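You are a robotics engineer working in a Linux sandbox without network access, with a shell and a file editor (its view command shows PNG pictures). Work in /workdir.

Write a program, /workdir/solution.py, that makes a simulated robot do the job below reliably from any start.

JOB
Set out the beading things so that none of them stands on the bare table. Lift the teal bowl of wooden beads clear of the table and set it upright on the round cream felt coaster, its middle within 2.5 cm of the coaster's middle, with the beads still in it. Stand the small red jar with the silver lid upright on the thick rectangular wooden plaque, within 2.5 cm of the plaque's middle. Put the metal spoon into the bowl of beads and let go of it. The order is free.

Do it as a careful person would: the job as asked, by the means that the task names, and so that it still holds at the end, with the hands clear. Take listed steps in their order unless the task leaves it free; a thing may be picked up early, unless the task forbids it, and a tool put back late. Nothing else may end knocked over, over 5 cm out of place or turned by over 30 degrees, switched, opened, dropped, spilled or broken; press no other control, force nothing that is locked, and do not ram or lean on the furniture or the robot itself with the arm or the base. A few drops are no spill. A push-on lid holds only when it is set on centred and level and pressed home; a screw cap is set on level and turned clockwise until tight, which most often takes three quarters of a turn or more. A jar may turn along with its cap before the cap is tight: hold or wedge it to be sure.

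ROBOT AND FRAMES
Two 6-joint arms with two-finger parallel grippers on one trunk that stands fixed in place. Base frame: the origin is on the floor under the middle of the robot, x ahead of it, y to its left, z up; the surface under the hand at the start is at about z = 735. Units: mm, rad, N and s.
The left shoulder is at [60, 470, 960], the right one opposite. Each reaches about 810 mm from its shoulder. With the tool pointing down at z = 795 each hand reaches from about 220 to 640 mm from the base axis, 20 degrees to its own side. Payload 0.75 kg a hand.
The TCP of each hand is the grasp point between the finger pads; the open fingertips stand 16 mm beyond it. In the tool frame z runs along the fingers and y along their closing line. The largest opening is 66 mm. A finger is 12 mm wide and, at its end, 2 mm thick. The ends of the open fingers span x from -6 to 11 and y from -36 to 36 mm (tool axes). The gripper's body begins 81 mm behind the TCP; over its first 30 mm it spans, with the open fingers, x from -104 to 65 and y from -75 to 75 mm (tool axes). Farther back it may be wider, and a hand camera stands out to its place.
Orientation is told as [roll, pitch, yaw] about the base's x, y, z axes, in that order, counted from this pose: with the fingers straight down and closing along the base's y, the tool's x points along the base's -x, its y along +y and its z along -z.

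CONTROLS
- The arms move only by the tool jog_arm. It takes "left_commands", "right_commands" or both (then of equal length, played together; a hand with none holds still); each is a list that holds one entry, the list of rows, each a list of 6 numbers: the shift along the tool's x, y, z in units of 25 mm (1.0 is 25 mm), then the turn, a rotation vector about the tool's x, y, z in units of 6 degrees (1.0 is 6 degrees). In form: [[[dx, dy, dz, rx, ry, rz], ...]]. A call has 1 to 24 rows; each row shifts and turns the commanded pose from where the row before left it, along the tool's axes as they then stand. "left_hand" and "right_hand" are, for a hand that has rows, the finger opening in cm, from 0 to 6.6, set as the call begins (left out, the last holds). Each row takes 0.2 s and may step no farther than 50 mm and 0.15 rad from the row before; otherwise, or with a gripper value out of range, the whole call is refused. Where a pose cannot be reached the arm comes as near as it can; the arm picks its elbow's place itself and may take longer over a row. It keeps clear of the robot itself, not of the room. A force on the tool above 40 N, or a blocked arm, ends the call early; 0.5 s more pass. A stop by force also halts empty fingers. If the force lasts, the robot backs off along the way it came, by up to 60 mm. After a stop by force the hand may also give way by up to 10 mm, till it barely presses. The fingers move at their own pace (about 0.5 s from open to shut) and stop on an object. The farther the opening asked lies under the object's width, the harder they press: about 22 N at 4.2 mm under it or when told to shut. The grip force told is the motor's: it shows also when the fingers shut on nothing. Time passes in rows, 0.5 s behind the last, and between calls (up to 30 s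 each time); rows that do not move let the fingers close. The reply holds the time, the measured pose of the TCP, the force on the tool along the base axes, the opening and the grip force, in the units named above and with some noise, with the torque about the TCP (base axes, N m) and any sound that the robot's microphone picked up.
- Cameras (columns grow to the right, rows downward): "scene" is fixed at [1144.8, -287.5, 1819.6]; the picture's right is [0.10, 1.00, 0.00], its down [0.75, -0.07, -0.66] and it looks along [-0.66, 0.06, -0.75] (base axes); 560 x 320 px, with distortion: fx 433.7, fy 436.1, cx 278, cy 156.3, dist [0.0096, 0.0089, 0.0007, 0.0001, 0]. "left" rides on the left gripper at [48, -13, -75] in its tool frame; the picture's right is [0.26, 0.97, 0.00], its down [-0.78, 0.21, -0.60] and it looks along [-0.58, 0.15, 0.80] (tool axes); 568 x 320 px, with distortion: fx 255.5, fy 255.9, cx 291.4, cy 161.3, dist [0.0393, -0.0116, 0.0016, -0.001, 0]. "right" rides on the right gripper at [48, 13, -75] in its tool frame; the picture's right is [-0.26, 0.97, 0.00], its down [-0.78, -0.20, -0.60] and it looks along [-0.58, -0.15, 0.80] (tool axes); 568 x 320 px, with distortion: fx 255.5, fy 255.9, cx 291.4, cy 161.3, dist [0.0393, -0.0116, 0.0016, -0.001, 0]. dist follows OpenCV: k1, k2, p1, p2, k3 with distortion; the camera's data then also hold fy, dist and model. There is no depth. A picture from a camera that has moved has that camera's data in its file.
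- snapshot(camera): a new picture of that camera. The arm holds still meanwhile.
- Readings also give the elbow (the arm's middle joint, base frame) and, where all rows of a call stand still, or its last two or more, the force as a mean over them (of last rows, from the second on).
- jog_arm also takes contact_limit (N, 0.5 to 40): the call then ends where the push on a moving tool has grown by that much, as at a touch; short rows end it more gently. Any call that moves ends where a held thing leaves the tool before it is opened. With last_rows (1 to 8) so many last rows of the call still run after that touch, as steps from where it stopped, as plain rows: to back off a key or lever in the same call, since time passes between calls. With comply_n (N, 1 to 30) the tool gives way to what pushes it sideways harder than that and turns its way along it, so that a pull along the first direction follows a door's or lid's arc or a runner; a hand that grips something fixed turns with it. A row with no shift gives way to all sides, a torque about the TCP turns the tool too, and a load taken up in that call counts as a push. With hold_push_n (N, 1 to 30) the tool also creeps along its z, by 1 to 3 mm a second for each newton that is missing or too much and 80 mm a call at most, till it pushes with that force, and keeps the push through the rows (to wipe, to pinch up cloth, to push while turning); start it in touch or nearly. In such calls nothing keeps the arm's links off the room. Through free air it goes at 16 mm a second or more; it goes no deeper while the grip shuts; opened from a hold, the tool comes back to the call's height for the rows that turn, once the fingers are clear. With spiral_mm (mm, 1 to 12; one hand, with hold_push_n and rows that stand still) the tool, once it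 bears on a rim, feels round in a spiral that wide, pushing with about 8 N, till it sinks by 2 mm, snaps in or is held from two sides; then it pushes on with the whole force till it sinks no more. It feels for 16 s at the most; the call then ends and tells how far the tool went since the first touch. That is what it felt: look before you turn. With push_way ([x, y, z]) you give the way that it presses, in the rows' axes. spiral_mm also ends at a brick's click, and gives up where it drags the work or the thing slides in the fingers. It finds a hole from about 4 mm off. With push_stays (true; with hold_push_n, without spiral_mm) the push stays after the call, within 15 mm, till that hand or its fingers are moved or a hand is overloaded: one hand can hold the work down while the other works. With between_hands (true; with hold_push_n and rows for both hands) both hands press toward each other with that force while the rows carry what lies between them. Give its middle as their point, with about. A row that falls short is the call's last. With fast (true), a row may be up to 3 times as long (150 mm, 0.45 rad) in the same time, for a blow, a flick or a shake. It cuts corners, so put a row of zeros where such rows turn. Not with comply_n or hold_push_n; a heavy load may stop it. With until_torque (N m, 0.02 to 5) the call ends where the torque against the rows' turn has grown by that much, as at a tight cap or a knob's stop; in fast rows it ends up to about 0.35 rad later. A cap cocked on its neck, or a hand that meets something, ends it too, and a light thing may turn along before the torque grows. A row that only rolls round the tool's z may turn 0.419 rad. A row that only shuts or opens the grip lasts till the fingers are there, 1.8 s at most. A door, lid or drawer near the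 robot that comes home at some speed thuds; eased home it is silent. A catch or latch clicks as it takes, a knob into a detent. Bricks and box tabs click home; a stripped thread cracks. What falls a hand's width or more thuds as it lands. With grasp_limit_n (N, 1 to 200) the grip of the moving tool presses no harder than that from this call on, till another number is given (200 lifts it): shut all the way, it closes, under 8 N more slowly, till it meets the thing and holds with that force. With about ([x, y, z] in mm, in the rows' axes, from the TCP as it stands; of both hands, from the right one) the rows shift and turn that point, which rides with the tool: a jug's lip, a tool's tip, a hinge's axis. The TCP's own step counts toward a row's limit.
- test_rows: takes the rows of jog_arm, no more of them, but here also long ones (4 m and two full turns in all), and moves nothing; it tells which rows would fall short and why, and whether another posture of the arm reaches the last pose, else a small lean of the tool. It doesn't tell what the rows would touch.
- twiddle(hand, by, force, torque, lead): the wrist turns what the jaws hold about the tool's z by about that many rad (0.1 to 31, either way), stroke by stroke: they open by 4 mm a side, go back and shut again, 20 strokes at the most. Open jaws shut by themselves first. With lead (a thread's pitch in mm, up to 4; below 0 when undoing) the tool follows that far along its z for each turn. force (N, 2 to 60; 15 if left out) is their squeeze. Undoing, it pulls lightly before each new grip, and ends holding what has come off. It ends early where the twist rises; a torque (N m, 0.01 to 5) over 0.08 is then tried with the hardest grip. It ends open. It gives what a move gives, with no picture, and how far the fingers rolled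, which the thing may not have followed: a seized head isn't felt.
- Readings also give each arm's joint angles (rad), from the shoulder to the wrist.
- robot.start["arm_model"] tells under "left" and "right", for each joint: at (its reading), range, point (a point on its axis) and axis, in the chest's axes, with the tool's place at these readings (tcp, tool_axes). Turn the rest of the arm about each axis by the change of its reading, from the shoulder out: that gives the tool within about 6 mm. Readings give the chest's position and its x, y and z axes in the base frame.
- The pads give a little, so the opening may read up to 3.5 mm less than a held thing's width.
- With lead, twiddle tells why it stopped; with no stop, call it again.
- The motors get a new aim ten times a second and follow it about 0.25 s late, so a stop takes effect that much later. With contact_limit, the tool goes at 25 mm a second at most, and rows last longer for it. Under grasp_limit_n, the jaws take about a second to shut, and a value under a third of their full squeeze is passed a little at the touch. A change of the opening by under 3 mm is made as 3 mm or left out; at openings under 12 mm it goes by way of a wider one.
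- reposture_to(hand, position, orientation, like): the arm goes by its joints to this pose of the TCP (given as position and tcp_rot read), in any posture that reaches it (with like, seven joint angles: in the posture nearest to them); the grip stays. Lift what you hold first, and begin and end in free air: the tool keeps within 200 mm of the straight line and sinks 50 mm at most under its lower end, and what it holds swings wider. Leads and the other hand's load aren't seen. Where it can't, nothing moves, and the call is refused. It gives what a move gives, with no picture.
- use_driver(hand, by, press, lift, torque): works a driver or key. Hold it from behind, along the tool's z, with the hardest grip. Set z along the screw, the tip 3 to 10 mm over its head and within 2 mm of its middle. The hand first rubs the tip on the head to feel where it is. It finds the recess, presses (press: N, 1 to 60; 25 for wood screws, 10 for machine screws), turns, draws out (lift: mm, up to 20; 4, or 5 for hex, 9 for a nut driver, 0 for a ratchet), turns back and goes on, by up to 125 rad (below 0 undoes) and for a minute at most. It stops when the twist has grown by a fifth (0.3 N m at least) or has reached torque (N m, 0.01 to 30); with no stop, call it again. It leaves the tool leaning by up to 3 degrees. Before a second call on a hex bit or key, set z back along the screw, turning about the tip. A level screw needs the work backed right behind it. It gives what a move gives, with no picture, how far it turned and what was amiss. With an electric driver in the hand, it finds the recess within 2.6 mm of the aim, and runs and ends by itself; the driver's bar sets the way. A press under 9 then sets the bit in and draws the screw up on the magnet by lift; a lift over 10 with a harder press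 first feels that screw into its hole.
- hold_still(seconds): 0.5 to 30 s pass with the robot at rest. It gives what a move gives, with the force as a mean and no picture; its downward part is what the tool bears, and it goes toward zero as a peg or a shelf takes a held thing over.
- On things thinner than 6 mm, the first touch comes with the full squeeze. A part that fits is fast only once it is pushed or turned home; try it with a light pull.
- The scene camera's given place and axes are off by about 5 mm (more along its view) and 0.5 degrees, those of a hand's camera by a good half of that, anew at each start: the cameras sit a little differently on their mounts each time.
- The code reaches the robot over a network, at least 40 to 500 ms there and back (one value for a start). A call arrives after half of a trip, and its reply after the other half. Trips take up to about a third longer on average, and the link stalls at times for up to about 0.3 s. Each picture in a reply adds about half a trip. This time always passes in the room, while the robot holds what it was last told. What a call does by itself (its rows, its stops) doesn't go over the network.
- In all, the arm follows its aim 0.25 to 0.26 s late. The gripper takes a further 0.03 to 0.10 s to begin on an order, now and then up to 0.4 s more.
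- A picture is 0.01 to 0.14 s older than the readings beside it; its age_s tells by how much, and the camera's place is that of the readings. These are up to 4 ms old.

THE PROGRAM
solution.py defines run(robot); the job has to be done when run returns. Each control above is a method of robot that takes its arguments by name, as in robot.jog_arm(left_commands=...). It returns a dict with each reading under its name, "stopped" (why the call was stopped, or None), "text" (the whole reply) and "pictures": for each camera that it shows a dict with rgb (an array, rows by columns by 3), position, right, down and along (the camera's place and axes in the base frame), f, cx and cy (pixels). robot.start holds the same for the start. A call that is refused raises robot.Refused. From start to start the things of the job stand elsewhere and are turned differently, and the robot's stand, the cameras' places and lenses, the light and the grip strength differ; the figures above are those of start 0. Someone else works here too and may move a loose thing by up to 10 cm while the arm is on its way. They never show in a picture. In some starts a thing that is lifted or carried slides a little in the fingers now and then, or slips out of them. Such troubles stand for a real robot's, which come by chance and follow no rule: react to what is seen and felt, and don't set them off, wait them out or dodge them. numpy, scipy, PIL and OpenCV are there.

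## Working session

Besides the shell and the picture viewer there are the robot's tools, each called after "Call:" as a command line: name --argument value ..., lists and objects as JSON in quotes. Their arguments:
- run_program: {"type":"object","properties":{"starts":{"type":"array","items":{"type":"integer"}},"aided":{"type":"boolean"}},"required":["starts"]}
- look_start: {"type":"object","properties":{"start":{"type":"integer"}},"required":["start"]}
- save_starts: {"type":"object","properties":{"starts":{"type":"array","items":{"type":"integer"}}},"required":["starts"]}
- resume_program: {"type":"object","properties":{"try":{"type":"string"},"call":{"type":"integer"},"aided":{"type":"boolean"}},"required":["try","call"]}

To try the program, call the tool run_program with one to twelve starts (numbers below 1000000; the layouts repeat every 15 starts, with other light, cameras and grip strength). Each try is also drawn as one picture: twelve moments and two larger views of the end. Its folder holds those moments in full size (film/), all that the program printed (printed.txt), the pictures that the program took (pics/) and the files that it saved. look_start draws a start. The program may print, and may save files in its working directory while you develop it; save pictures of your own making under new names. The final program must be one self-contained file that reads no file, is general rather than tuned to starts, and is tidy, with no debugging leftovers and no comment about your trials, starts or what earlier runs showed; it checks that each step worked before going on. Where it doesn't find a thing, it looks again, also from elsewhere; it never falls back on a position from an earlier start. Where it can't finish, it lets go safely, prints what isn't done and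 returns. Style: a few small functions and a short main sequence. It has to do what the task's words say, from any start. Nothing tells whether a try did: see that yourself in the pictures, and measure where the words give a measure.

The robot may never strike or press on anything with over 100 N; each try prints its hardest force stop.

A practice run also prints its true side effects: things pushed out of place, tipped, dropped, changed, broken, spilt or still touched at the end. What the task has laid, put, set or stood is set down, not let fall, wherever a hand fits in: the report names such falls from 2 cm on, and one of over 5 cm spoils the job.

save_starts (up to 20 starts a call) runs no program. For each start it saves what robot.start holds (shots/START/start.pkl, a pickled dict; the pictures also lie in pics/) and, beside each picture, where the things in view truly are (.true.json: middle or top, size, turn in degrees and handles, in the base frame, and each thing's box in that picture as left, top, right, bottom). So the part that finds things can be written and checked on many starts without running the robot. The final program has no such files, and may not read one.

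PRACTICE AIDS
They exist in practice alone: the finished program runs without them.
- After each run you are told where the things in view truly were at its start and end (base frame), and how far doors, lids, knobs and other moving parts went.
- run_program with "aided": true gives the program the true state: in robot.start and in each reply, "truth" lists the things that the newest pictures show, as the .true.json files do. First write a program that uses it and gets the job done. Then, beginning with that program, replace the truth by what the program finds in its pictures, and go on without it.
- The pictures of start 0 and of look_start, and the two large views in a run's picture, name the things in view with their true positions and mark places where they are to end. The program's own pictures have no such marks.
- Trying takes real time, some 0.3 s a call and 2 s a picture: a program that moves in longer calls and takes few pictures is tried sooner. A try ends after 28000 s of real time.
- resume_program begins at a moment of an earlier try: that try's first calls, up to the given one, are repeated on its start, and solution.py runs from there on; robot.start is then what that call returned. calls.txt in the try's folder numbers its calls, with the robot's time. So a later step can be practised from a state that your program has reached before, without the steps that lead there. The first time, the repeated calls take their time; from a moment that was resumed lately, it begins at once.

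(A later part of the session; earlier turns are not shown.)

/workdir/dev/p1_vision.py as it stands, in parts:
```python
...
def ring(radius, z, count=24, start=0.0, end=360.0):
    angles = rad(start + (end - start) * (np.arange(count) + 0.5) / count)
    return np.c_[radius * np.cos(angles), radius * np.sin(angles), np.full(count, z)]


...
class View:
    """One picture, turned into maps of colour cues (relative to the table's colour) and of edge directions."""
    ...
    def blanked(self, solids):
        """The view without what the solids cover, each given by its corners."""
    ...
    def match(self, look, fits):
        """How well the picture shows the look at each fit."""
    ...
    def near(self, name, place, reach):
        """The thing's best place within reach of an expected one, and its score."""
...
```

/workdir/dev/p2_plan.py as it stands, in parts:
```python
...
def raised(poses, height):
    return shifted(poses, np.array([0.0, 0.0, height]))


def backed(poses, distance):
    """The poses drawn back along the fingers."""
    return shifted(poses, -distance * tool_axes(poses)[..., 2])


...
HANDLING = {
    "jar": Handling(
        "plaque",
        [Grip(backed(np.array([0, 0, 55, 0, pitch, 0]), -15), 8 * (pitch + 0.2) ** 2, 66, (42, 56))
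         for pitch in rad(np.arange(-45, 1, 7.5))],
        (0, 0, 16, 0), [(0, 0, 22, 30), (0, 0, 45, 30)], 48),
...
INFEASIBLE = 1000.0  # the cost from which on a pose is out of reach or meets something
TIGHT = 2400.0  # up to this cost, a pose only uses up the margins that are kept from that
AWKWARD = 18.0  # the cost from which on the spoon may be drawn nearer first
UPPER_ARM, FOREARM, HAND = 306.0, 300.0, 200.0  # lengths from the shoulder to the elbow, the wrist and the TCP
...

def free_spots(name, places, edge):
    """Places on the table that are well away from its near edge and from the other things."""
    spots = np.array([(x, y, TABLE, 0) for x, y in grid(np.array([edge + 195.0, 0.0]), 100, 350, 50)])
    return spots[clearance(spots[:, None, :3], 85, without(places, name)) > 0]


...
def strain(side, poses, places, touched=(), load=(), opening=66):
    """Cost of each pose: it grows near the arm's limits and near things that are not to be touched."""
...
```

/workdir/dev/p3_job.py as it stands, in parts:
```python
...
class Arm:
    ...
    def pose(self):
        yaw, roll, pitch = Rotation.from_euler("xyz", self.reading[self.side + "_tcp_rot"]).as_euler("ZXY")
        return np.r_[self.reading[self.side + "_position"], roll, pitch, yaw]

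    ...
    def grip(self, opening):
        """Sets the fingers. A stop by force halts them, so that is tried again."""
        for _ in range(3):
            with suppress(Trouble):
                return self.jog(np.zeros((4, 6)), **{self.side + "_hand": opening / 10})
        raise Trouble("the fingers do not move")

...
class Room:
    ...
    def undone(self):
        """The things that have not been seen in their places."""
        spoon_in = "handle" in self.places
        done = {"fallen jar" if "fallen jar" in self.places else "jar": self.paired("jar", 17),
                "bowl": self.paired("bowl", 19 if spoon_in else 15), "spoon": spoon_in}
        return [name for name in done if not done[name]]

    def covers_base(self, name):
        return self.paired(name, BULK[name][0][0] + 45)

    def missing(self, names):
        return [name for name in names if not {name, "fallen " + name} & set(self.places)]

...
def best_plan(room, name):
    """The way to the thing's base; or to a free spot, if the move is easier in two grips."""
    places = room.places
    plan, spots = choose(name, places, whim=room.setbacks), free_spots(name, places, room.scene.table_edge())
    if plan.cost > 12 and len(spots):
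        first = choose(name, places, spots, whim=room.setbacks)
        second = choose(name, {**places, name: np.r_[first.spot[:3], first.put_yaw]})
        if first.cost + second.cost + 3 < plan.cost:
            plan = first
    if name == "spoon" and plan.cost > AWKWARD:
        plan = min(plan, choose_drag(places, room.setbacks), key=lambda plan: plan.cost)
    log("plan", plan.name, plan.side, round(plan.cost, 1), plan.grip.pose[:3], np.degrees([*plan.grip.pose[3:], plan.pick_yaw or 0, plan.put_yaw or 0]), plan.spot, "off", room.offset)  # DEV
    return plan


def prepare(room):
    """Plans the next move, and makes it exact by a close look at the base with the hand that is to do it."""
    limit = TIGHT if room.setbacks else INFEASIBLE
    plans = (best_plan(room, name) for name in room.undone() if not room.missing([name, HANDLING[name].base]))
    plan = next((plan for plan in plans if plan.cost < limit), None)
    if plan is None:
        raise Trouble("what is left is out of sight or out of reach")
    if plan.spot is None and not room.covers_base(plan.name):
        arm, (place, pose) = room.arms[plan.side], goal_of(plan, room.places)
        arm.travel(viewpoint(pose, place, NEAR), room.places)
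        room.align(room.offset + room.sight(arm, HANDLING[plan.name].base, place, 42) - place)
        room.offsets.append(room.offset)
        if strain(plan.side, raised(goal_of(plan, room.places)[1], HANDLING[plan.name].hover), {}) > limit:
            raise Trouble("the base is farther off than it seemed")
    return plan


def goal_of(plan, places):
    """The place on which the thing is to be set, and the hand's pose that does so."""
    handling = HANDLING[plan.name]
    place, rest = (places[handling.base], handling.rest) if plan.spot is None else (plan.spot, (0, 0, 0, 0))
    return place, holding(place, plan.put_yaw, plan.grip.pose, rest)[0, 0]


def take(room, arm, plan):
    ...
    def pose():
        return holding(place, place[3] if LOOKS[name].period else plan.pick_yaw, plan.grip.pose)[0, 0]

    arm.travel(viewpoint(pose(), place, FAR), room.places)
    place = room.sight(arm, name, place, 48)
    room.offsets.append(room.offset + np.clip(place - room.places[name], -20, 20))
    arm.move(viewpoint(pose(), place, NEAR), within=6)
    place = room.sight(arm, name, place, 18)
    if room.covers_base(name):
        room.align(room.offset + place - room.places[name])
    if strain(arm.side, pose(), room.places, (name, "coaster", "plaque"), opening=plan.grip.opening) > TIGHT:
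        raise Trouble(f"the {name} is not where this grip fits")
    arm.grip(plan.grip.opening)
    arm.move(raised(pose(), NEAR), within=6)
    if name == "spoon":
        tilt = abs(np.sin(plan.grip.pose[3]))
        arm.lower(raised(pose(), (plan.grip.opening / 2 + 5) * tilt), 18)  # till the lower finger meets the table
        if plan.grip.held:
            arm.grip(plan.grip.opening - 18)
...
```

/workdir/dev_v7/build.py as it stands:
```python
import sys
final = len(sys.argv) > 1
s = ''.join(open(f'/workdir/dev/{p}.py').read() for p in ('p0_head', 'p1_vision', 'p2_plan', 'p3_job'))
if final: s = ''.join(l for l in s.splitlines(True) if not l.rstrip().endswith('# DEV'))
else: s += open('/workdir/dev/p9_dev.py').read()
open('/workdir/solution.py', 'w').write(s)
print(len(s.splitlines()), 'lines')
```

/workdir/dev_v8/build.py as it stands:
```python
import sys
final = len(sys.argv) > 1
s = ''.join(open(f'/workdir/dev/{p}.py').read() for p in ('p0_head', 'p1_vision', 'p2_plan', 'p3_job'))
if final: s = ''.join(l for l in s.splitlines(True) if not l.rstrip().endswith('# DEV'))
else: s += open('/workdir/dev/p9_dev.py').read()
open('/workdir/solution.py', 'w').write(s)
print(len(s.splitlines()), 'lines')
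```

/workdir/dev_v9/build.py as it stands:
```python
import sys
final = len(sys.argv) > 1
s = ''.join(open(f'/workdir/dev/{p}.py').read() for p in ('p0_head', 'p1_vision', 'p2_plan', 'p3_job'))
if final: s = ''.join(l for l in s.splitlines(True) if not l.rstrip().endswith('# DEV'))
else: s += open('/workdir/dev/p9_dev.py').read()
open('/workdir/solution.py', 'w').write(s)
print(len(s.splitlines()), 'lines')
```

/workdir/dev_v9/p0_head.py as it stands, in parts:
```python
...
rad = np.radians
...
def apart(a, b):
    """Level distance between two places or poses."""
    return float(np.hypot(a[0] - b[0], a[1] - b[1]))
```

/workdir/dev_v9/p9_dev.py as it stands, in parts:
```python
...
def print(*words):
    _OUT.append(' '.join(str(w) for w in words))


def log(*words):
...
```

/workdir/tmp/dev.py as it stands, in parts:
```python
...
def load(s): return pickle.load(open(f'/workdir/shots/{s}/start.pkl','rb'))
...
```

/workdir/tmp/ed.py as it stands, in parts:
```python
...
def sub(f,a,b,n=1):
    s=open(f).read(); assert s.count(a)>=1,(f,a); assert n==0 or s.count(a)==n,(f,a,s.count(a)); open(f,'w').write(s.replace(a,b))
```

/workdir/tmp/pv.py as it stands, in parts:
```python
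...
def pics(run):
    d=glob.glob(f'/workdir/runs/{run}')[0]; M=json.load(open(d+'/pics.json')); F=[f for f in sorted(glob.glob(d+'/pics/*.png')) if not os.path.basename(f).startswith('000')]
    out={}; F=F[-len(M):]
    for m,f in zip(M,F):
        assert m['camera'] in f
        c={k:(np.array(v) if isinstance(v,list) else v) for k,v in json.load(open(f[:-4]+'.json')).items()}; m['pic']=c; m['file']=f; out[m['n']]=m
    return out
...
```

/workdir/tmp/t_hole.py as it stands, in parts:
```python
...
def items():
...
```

```bash
cd /workdir/tmp; python - <<'EOF'
from ed import *
sub(P, '''TIGHT = 2400.0  # up to this cost, a pose only uses up the margins that are kept from that
''', '''TIGHT = 2000.0  # up to this cost, a pose only uses up the safety margins: it is a last resort
''')
sub(P, '''def free_spots(name, places, edge):''', '''def leeway(plan):
    """The cost up to which a plan still goes ahead once a close look has corrected it."""
    return max(plan.cost, INFEASIBLE) + 0.5 * INFEASIBLE


def free_spots(name, places, edge):''')
sub(J, '''    limit = TIGHT if room.setbacks else INFEASIBLE
    plans = (best_plan(room, name) for name in room.undone() if not room.missing([name, HANDLING[name].base]))
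    plan = next((plan for plan in plans if plan.cost < limit), None)
    if plan is None:
''', '''    plans = [best_plan(room, name) for name in room.undone() if not room.missing([name, HANDLING[name].base])]
    plan = min(plans, key=lambda plan: max(plan.cost, INFEASIBLE), default=None)  # the first that fits, else the best
    if plan is None or plan.cost > (TIGHT if room.setbacks else INFEASIBLE):
''')
sub(J, '''        if strain(plan.side, raised(goal_of(plan, room.places)[1], HANDLING[plan.name].hover), {}) > limit:
''', '''        hover = raised(goal_of(plan, room.places)[1], HANDLING[plan.name].hover)
        if strain(plan.side, hover, {}) > (leeway(plan) if room.setbacks else INFEASIBLE):
''')
sub(J, "opening=plan.grip.opening) > TIGHT:", "opening=plan.grip.opening) > leeway(plan):")
sub(J, '''    log("plan", plan.name, plan.side, round(plan.cost, 1), plan.grip.pose[:3], np.degrees([*plan.grip.pose[3:], plan.pick_yaw or 0, plan.put_yaw or 0]), plan.spot, "off", room.offset)  # DEV
''','')
sub(J, '''    if plan.spot is None and not room.covers_base(plan.name):
''', '''    log("plan", plan.name, plan.side, round(plan.cost, 1), plan.grip.pose[:3], np.degrees([*plan.grip.pose[3:], plan.pick_yaw or 0, plan.put_yaw or 0]), plan.spot, "off", room.offset)  # DEV
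    if plan.spot is None and not room.covers_base(plan.name):
''')
EOF
cd ..; grep -n "^ROUNDS" dev/p3_job.py; python dev/build.py; cp -r dev dev_v10; sed -n '/^def best_plan/,/^def goal_of/p' dev/p3_job.py | grep -v DEV
```

```text
5:ROUNDS = 24
1065 lines
def best_plan(room, name):
    """The way to the thing's base; or to a free spot, if the move is easier in two grips."""
    places = room.places
    plan, spots = choose(name, places, whim=room.setbacks), free_spots(name, places, room.scene.table_edge())
    if plan.cost > 12 and len(spots):
        first = choose(name, places, spots, whim=room.setbacks)
        second = choose(name, {**places, name: np.r_[first.spot[:3], first.put_yaw]})
        if first.cost + second.cost + 3 < plan.cost:
            plan = first
    if name == "spoon" and plan.cost > AWKWARD:
        plan = min(plan, choose_drag(places, room.setbacks), key=lambda plan: plan.cost)
    return plan


def prepare(room):
    """Plans the next move, and makes it exact by a close look at the base with the hand that is to do it."""
    plans = [best_plan(room, name) for name in room.undone() if not room.missing([name, HANDLING[name].base])]
    plan = min(plans, key=lambda plan: max(plan.cost, INFEASIBLE), default=None)  # the first that fits, else the best
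    if plan is None or plan.cost > (TIGHT if room.setbacks else INFEASIBLE):
        raise Trouble("what is left is out of sight or out of reach")
    if plan.spot is None and not room.covers_base(plan.name):
        arm, (place, pose) = room.arms[plan.side], goal_of(plan, room.places)
        arm.travel(viewpoint(pose, place, NEAR), room.places)
        room.align(room.offset + room.sight(arm, HANDLING[plan.name].base, place, 42) - place)
        room.offsets.append(room.offset)
        hover = raised(goal_of(plan, room.places)[1], HANDLING[plan.name].hover)
        if strain(plan.side, hover, {}) > (leeway(plan) if room.setbacks else INFEASIBLE):
            raise Trouble("the base is farther off than it seemed")
    return plan


def goal_of(plan, places):
```

```bash
cd /workdir/tmp; cat > t_under.py <<'EOF'
import sys,glob,json,os,re
exec(''.join(open(f'/workdir/dev/{p}.py').read() for p in ('p0_head','p1_vision','p2_plan','p3_job')))
np.set_printoptions(precision=0,suppress=True)
d='/workdir/runs/036_start154'; M=json.load(open(d+'/pics.json'))
F=sorted(glob.glob(d+'/pics/*.png'),key=lambda f:int(os.path.basename(f).split('_')[0]))[-len(M):]
L=open(d+'/log.txt').read().split('\n'); S={int(l.split()[0][1:]):L[i+1] for i,l in enumerate(L) if re.match(r'#\d+ snap left',l) and L[i+1].startswith('sight spoon')}
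ims=[]
for m,f in zip(M,F):
    if m['n'] not in S or m['n']<320: continue
    assert m['camera'] in f
    c={k:(np.array(v) if isinstance(v,list) else v) for k,v in json.load(open(f[:-4]+'.json')).items()}; c['rgb']=np.ascontiguousarray(cv2.imread(f)[:,:,::-1])
    r=m['reading']; y,ro,p=Rotation.from_euler('xyz',r['left_tcp_rot']).as_euler('ZXY'); pose=np.r_[r['left_position'],ro,p,y]
    v=View(c,backed(pose,-16)[:3]); t=m['truth']['spoon']; P=np.r_[t['centre'][:2],735,rad(t['yaw'])]
    out=[]
    for k,(r0,r1) in enumerate(((None,None),(136,165),(120,157))):
        w=v if r0 is None else v.blanked([np.vstack([ring(r0,15),ring(r1,160)])+[608,339,735]])
        q,s=w.near('spoon',P+[4,2,0,0],48); out.append(f"{s:.2f} {None if q is None else (q-P)[:2]}")
    print(m['n'],round(apart(P[:2]-70*np.array([np.cos(P[3]),np.sin(P[3])]),(604,335))),*out,sep=' | ')
    if m['n'] in (329,330,517,590,602,624): ims.append(cv2.resize(c['rgb'][:,:,::-1],None,fx=.8,fy=.8))
cv2.imwrite('m.png',np.hstack(ims[:3]))
EOF
python t_under.py
```

```text
327 | 126 | 1.37 [ 3. -1.] | 1.37 [ 3. -1.] | 1.37 [ 3. -1.]
330 | 126 | 0.85 [3. 1.] | 0.85 [3. 1.] | 0.85 [3. 1.]
350 | 126 | 1.03 [0. 1.] | 1.03 [1. 2.] | 1.03 [0. 1.]
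352 | 126 | 1.03 [-2. -2.] | 1.03 [-1. -2.] | 1.03 [-2. -2.]
428 | 120 | 1.11 [4. 3.] | 1.11 [4. 3.] | 1.11 [4. 3.]
431 | 120 | 1.12 [-3. -5.] | 1.12 [-3. -5.] | 1.12 [-3. -5.]
515 | 118 | 0.90 [14.  8.] | 0.90 [14.  8.] | 0.90 [14.  8.]
518 | 118 | 0.80 [ 9. 10.] | 0.80 [ 9. 10.] | 0.80 [ 9. 10.]
539 | 118 | 1.01 [3. 2.] | 1.01 [3. 2.] | 1.01 [3. 2.]
541 | 118 | 1.00 [ 1. -1.] | 1.00 [ 1. -1.] | 1.00 [ 1. -1.]
590 | 121 | 0.80 [14.  2.] | 0.80 [14.  2.] | 0.80 [14.  2.]
602 | 121 | 0.75 [21.  6.] | 0.75 [21.  6.] | 0.75 [21.  6.]
614 | 121 | 0.72 [19.  9.] | 0.72 [19.  9.] | 0.72 [19.  9.]
624 | 121 | 0.78 [13. -1.] | 0.78 [13. -1.] | 0.78 [13. -1.]
636 | 121 | 0.76 [14.  3.] | 0.76 [14.  3.] | 0.76 [14.  3.]
648 | 121 | 0.80 [16.  5.] | 0.80 [16.  5.] | 0.80 [16.  5.]
658 | 121 | 0.81 [22.  4.] | 0.81 [22.  4.] | 0.81 [22.  4.]
670 | 121 | 0.79 [16.  2.] | 0.79 [16.  2.] | 0.79 [16.  2.]
682 | 121 | 0.83 [16.  7.] | 0.83 [16.  7.] | 0.83 [16.  7.]
692 | 121 | 0.75 [14. -1.] | 0.75 [14. -1.] | 0.75 [14. -1.]
704 | 121 | 0.82 [18.  6.] | 0.82 [18.  6.] | 0.82 [18.  6.]
716 | 121 | 0.81 [20.  2.] | 0.81 [20.  2.] | 0.81 [20.  2.]
726 | 121 | 1.11 [1. 5.] | 1.11 [1. 5.] | 1.11 [1. 5.]
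729 | 121 | 1.09 [-4. -6.] | 1.09 [-4. -6.] | 1.09 [-4. -6.]
805 | 118 | 0.99 [-2.  1.] | 0.99 [-2.  1.] | 0.99 [-2.  1.]
807 | 118 | 1.29 [ 1. -0.] | 1.29 [ 1. -0.] | 1.29 [ 1. -0.]
876 | 118 | 1.02 [16.  9.] | 1.02 [16.  9.] | 1.02 [16.  9.]
879 | 118 | 0.97 [8. 6.] | 0.97 [8. 6.] | 0.97 [8. 6.]
```

View /workdir/tmp/m.png

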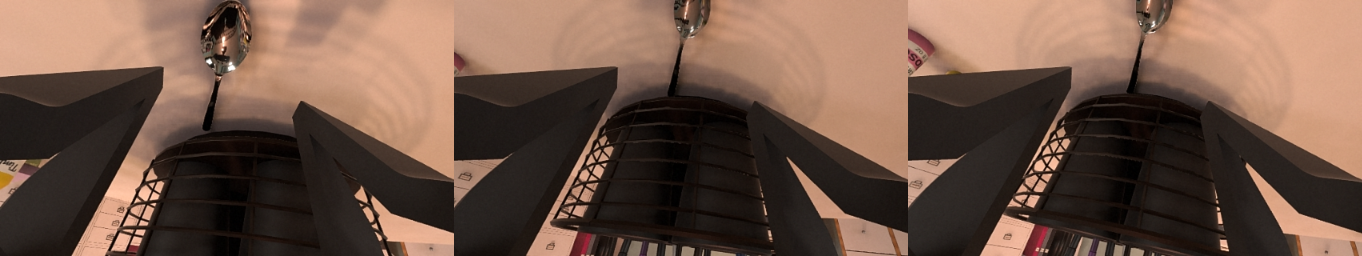

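Call:
run_program --starts '[161,164,160,163,157]' --aided true

```text
start 161: the program ran to its end; ended at 573 s after 414 calls; force stops 0; side effects: none; picture: runs/043_start161/film.png
truly, at the start (base frame, mm): wood bead bowl middle [387.0, 144.0, 763.0], turned 129.0 degrees; wool coaster middle [315.0, -127.0, 741.0], turned -170.0 degrees; bead jar middle [423.0, -335.0, 768.0], turned 83.0 degrees; wooden plaque middle [572.0, -224.0, 743.0], turned -157.0 degrees; bead spoon middle [584.0, 91.0, 742.0], turned 77.0 degrees; black caddy cup middle [587.0, 297.0, 827.0], turned -90.0 degrees; felt pen middle [585.0, 382.0, 860.0], turned -90.0 degrees; black caddy cup middle [693.0, 268.0, 827.0], turned -90.0 degrees; turning tool caddy basket middle [654.0, 336.0, 804.0], turned to -0.0 degrees (shut 0.0, open 360.0); felt pen middle [594.0, 434.0, 860.0], turned -90.0 degrees; black caddy cup middle [615.0, 403.0, 827.0], turned -90.0 degrees; felt pen middle [691.0, 353.0, 860.0], turned -90.0 degrees; felt pen middle [743.0, 344.0, 860.0], turned -90.0 degrees; black caddy cup middle [722.0, 374.0, 827.0], turned -90.0 degrees
truly, at the end (base frame, mm): wood bead bowl middle [315.0, -130.0, 775.0], turned 10.0 degrees; wool coaster middle [315.0, -128.0, 741.0], turned -170.0 degrees; bead jar middle [563.0, -222.0, 784.0], turned 12.0 degrees; wooden plaque middle [572.0, -224.0, 743.0], turned -157.0 degrees; bead spoon middle [302.0, -157.0, 792.0], turned 92.0 degrees; black caddy cup middle [587.0, 297.0, 827.0], turned -90.0 degrees; turning tool caddy basket middle [654.0, 336.0, 804.0], turned to -0.0 degrees (shut 0.0, open 360.0)
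truly, parts that move: turning tool caddy basket turns from 0 (shut) to 360 (open) degrees: -0 at the start, -0 to -0 on the way, -0 at the end

start 164: the program ran to its end; ended at 458 s after 367 calls; force stops 0; side effects: none; picture: runs/043_start164/film.png
truly, at the start (base frame, mm): wood bead bowl middle [264.0, 133.0, 763.0], turned -111.0 degrees; wool coaster middle [342.0, -192.0, 741.0], turned 86.0 degrees; bead jar middle [377.0, -299.0, 768.0], turned 57.0 degrees; wooden plaque middle [585.0, -165.0, 743.0], turned -115.0 degrees; bead spoon middle [593.0, -9.0, 742.0], turned 139.0 degrees; black caddy cup middle [537.0, 297.0, 827.0], turned -90.0 degrees; felt pen middle [535.0, 382.0, 860.0], turned -90.0 degrees; black caddy cup middle [643.0, 268.0, 827.0], turned -90.0 degrees; turning tool caddy basket middle [604.0, 335.0, 804.0], turned to -0.0 degrees (shut 0.0, open 360.0); felt pen middle [545.0, 434.0, 860.0], turned -91.0 degrees; felt pen middle [641.0, 353.0, 860.0], turned -90.0 degrees; black caddy cup middle [566.0, 403.0, 827.0], turned -90.0 degrees; felt pen middle [596.0, 424.0, 860.0], turned -90.0 degrees
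truly, at the end (base frame, mm): wood bead bowl middle [345.0, -201.0, 775.0], turned -81.0 degrees; wool coaster middle [342.0, -192.0, 741.0], turned 86.0 degrees; bead jar middle [585.0, -171.0, 784.0], turned -34.0 degrees; wooden plaque middle [585.0, -165.0, 743.0], turned -115.0 degrees; bead spoon middle [326.0, -222.0, 792.0], turned 47.0 degrees; black caddy cup middle [537.0, 297.0, 827.0], turned -90.0 degrees; turning tool caddy basket middle [604.0, 335.0, 804.0], turned to -0.0 degrees (shut 0.0, open 360.0); chipboard picture postcard middle [580.0, -560.0, 736.0], turned -90.0 degrees; turning tool caddy middle [604.0, 335.0, 743.0], turned -90.0 degrees
truly, parts that move: turning tool caddy basket turns from 0 (shut) to 360 (open) degrees: -0 at the start, -0 to -0 on the way, -0 at the end

start 160: the program ran to its end; ended at 381 s after 337 calls; force stops 0; side effects: none; picture: runs/043_start160/film.png
truly, at the start (base frame, mm): wood bead bowl middle [345.0, 28.0, 763.0], turned -178.0 degrees; wool coaster middle [267.0, -241.0, 741.0], turned 57.0 degrees; bead jar middle [421.0, -234.0, 768.0], turned 51.0 degrees; wooden plaque middle [600.0, -158.0, 743.0], turned -15.0 degrees; bead spoon middle [497.0, 92.0, 742.0], turned 103.0 degrees; black caddy cup middle [537.0, 297.0, 827.0], turned -90.0 degrees; felt pen middle [535.0, 382.0, 860.0], turned -90.0 degrees; black caddy cup middle [643.0, 268.0, 827.0], turned -90.0 degrees; felt pen middle [587.0, 372.0, 860.0], turned -91.0 degrees; turning tool caddy basket middle [604.0, 335.0, 804.0], turned to -0.0 degrees (shut 0.0, open 360.0); felt pen middle [641.0, 353.0, 860.0], turned -90.0 degrees; black caddy cup middle [566.0, 403.0, 827.0], turned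 -90.0 degrees; felt pen middle [545.0, 434.0, 860.0], turned -91.0 degrees; turning tool caddy middle [604.0, 335.0, 743.0], turned -90.0 degrees; felt pen middle [596.0, 424.0, 860.0], turned -90.0 degrees; felt pen middle [693.0, 344.0, 860.0], turned -91.0 degrees
truly, at the end (base frame, mm): wood bead bowl middle [276.0, -249.0, 775.0], turned -112.0 degrees; wool coaster middle [267.0, -241.0, 741.0], turned 57.0 degrees; bead jar middle [593.0, -162.0, 784.0], turned -39.0 degrees; wooden plaque middle [600.0, -158.0, 743.0], turned -15.0 degrees; bead spoon middle [249.0, -266.0, 791.0], turned 32.0 degrees; felt pen middle [535.0, 382.0, 860.0], turned -90.0 degrees; felt pen middle [545.0, 434.0, 860.0], turned -91.0 degrees; felt pen middle [587.0, 372.0, 860.0], turned -91.0 degrees; felt pen middle [596.0, 424.0, 860.0], turned -90.0 degrees; black caddy cup middle [566.0, 403.0, 827.0], turned -90.0 degrees; black caddy cup middle [537.0, 297.0, 827.0], turned -90.0 degrees; felt pen middle [651.0, 405.0, 860.0], turned -91.0 degrees; felt pen middle [641.0, 353.0, 860.0], turned -90.0 degrees; turning tool caddy basket middle [604.0, 335.0, 804.0], turned to -0.0 degrees (shut 0.0, open 360.0); chipboard picture postcard middle [580.0, -560.0, 736.0], turned -90.0 degrees; felt pen middle [703.0, 395.0, 860.0], turned -90.0 degrees
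truly, parts that move: turning tool caddy basket turns from 0 (shut) to 360 (open) degrees: -0 at the start, -0 to -0 on the way, -0 at the end

start 163: the program ran to its end; ended at 384 s after 257 calls; force stops 0; side effects: none; picture: runs/043_start163/film.png
truly, at the start (base frame, mm): wood bead bowl middle [270.0, 333.0, 763.0], turned 178.0 degrees; wool coaster middle [294.0, -43.0, 741.0], turned -136.0 degrees; bead jar middle [446.0, -135.0, 768.0], turned 64.0 degrees; wooden plaque middle [505.0, 13.0, 743.0], turned 100.0 degrees; bead spoon middle [522.0, 288.0, 742.0], turned -99.0 degrees; black caddy cup middle [537.0, 497.0, 827.0], turned -90.0 degrees; felt pen middle [535.0, 582.0, 860.0], turned -90.0 degrees; felt pen middle [587.0, 572.0, 860.0], turned -91.0 degrees; felt pen middle [545.0, 634.0, 860.0], turned -91.0 degrees; felt pen middle [641.0, 553.0, 860.0], turned -90.0 degrees; black caddy cup middle [643.0, 468.0, 827.0], turned -90.0 degrees; felt pen middle [597.0, 624.0, 860.0], turned -90.0 degrees; turning tool caddy basket middle [604.0, 535.0, 804.0], turned to -0.0 degrees (shut 0.0, open 360.0); black caddy cup middle [566.0, 603.0, 827.0], turned -90.0 degrees; felt pen middle [651.0, 605.0, 860.0], turned -91.0 degrees; felt pen middle [693.0, 544.0, 860.0], turned -91.0 degrees
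truly, at the end (base frame, mm): wood bead bowl middle [287.0, -42.0, 774.0], turned -112.0 degrees; wool coaster middle [293.0, -45.0, 741.0], turned -136.0 degrees; bead jar middle [505.0, 9.0, 784.0], turned 174.0 degrees; wooden plaque middle [505.0, 13.0, 743.0], turned 100.0 degrees; bead spoon middle [269.0, -56.0, 788.0], turned 57.0 degrees; felt pen middle [535.0, 582.0, 860.0], turned -90.0 degrees; black caddy cup middle [537.0, 497.0, 827.0], turned -90.0 degrees; felt pen middle [545.0, 634.0, 860.0], turned -91.0 degrees; felt pen middle [587.0, 572.0, 860.0], turned -91.0 degrees; black caddy cup middle [566.0, 603.0, 827.0], turned -90.0 degrees; felt pen middle [597.0, 624.0, 860.0], turned -90.0 degrees; felt pen middle [641.0, 553.0, 860.0], turned -90.0 degrees; turning tool caddy basket middle [604.0, 535.0, 804.0], turned to -0.0 degrees (shut 0.0, open 360.0); black caddy cup middle [643.0, 468.0, 827.0], turned -90.0 degrees; chipboard postcard middle [520.0, -520.0, 736.0], turned -90.0 degrees; felt pen middle [651.0, 605.0, 860.0], turned -91.0 degrees
truly, parts that move: turning tool caddy basket turns from 0 (shut) to 360 (open) degrees: -0 at the start, -0 to -0 on the way, -0 at the end

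start 157: the program ran to its end; ended at 360 s after 301 calls; force stops 0; side effects: none; picture: runs/043_start157/film.png
truly, at the start (base frame, mm): wood bead bowl middle [389.0, 100.0, 763.0], turned -157.0 degrees; wool coaster middle [371.0, -93.0, 741.0], turned 80.0 degrees; bead jar middle [384.0, -213.0, 768.0], turned -56.0 degrees; wooden plaque middle [604.0, -260.0, 743.0], turned -117.0 degrees; bead spoon middle [639.0, -87.0, 742.0], turned -151.0 degrees
truly, at the end (base frame, mm): wood bead bowl middle [371.0, -98.0, 775.0], turned 127.0 degrees; wool coaster middle [372.0, -94.0, 741.0], turned 80.0 degrees; bead jar middle [604.0, -263.0, 784.0], turned -152.0 degrees; wooden plaque middle [604.0, -260.0, 743.0], turned -117.0 degrees; bead spoon middle [351.0, -118.0, 792.0], turned 38.0 degrees; black caddy cup middle [637.0, 297.0, 827.0], turned -90.0 degrees
truly, parts that move: turning tool caddy basket turns from 0 (shut) to 360 (open) degrees: -0 at the start, -0 to -0 on the way, -0 at the end
```

```bash
cd /workdir; python tmp/sm.py 043 | grep -v "^  jar\|^  bowl" | cut -c1-230; python dev/build.py final; cp solution.py dev_v10/final.py; grep -c "DEV\|truth\|_TIP" solution.py; awk 'length>120' solution.py | wc -l; python -c "
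import ast,builtins
src=open('solution.py').read(); t=ast.parse(src)
names={n.id for n in ast.walk(t) if isinstance(n,ast.Name) and isinstance(n.ctx,ast.Load)}
defs={n.id for n in ast.walk(t) if isinstance(n,ast.Name) and isinstance(n.ctx,ast.Store)}|{n.name for n in ast.walk(t) if isinstance(n,(ast.FunctionDef,ast.ClassDef))}|{n.arg for n in ast.walk(t) if isinstance(n,ast.arg)}|{(a.asname or a.name) for n in ast.walk(t) if isinstance(n,(ast.Import,ast.ImportFrom)) for a in n.names}|{n.name for n in ast.walk(t) if isinstance(n,ast.ExceptHandler)}
attrs={n.attr for n in ast.walk(t) if isinstance(n,ast.Attribute)}
print('undefined',names-defs-set(dir(builtins)),'unused',defs-names-attrs)"; md5sum solution.py
```

```text
043_start157 calls 301 Fmax 27 jar 3 bowl 4 spoon 28 trace:caddy 0.48 err [-1.1 -4.2] 
  spoon/r12* sp:1.51[4,6] sp:1.43[-1,9] grasp+7 put-2 
  spoon/r1 bo:0.99[-2,7] sp:1.49[9,-5] sp:1.46[6,-4] grasp-1 put-4 pb:1.04 ha:1.06
043_start160 calls 337 Fmax 28 jar 8 bowl 12 spoon 32 
  spoon/l5* sp:1.25[4,-12] sp:1.31[1,-13] grasp+3 put+3 
  spoon/r1 bo:1.04[-1,-2] sp:1.42[5,-2] sp:1.42[2,4] grasp+2 put-4 pb:0.99 ha:1.08
043_start161 calls 414 Fmax 29 jar 9 bowl 2 spoon 30 trace:caddy 0.59 err [2.9 2.9] trace:spoon 0.97 err [-3.7 1.7] 
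  spoon/l13 bo:0.95[-2,-1] sp:1.23[-1,-8] sp:1.29[-1,-4] grasp+6 <<212 Trying again: the spoon is not in the fingers>> pb:1.11 ha:0.14 trace:none 
  spoon/l11 bo:0.7[0,-6] sp:1.05[-7,-5] sp:1.19[-5,-4] grasp+3 <<278 Trying again: stopped in row 11 (left hand): the held thing left the tool; the commanded pose is now the measu>> 
  spoon/l6 bo:0.77[-10,-11] sp:1.41[-11,-7] sp:1.37[-6,-6] grasp+1 <<322 Trying again: stopped in row 8 (left hand): the held thing left the tool; the commanded pose is now the measur>> 
  spoon/l5 bo:0.81[-8,-7] sp:1.33[-6,-8] sp:1.33[-4,-7] grasp+1 put-1 pb:0.74 ha:1.18
043_start163 calls 257 Fmax 28 jar 4 bowl 7 spoon 23 
  spoon/l3 bo:0.7[-2,2] sp:1.39[4,-9] sp:1.41[2,-7] grasp-1 put-3 pb:0.67 ha:0.64
043_start164 calls 367 Fmax 32 jar 6 bowl 9 spoon 29 trace:caddy 0.56 err [-3.6 -11.3] 
  spoon/l5* sp:1.39[5,-10] sp:1.3[3,-1] grasp+8 trace:spoon 1.07 err [-5.1 -0.8] 
  spoon/l5* sp:1.39[-4,-8] sp:1.38[-4,-5] grasp+3 put+5 
  spoon/r2 bo:0.95[2,3] sp:1.24[9,12] sp:1.29[4,11] grasp+0 put-3 pb:0.99 ha:0.88
945 lines
0
0
undefined set() unused {None, '_', '__init__', 'run'}
4a168abb20d2c0b3d05767c8d376814f  solution.py
```

```bash
cd /workdir && md5sum solution.py dev_v10/final.py && wc -l solution.py && ls runs | tail -5
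```

```text
4a168abb20d2c0b3d05767c8d376814f  solution.py
4a168abb20d2c0b3d05767c8d376814f  dev_v10/final.py
945 solution.py
043_start157
043_start160
043_start161
043_start163
043_start164
```

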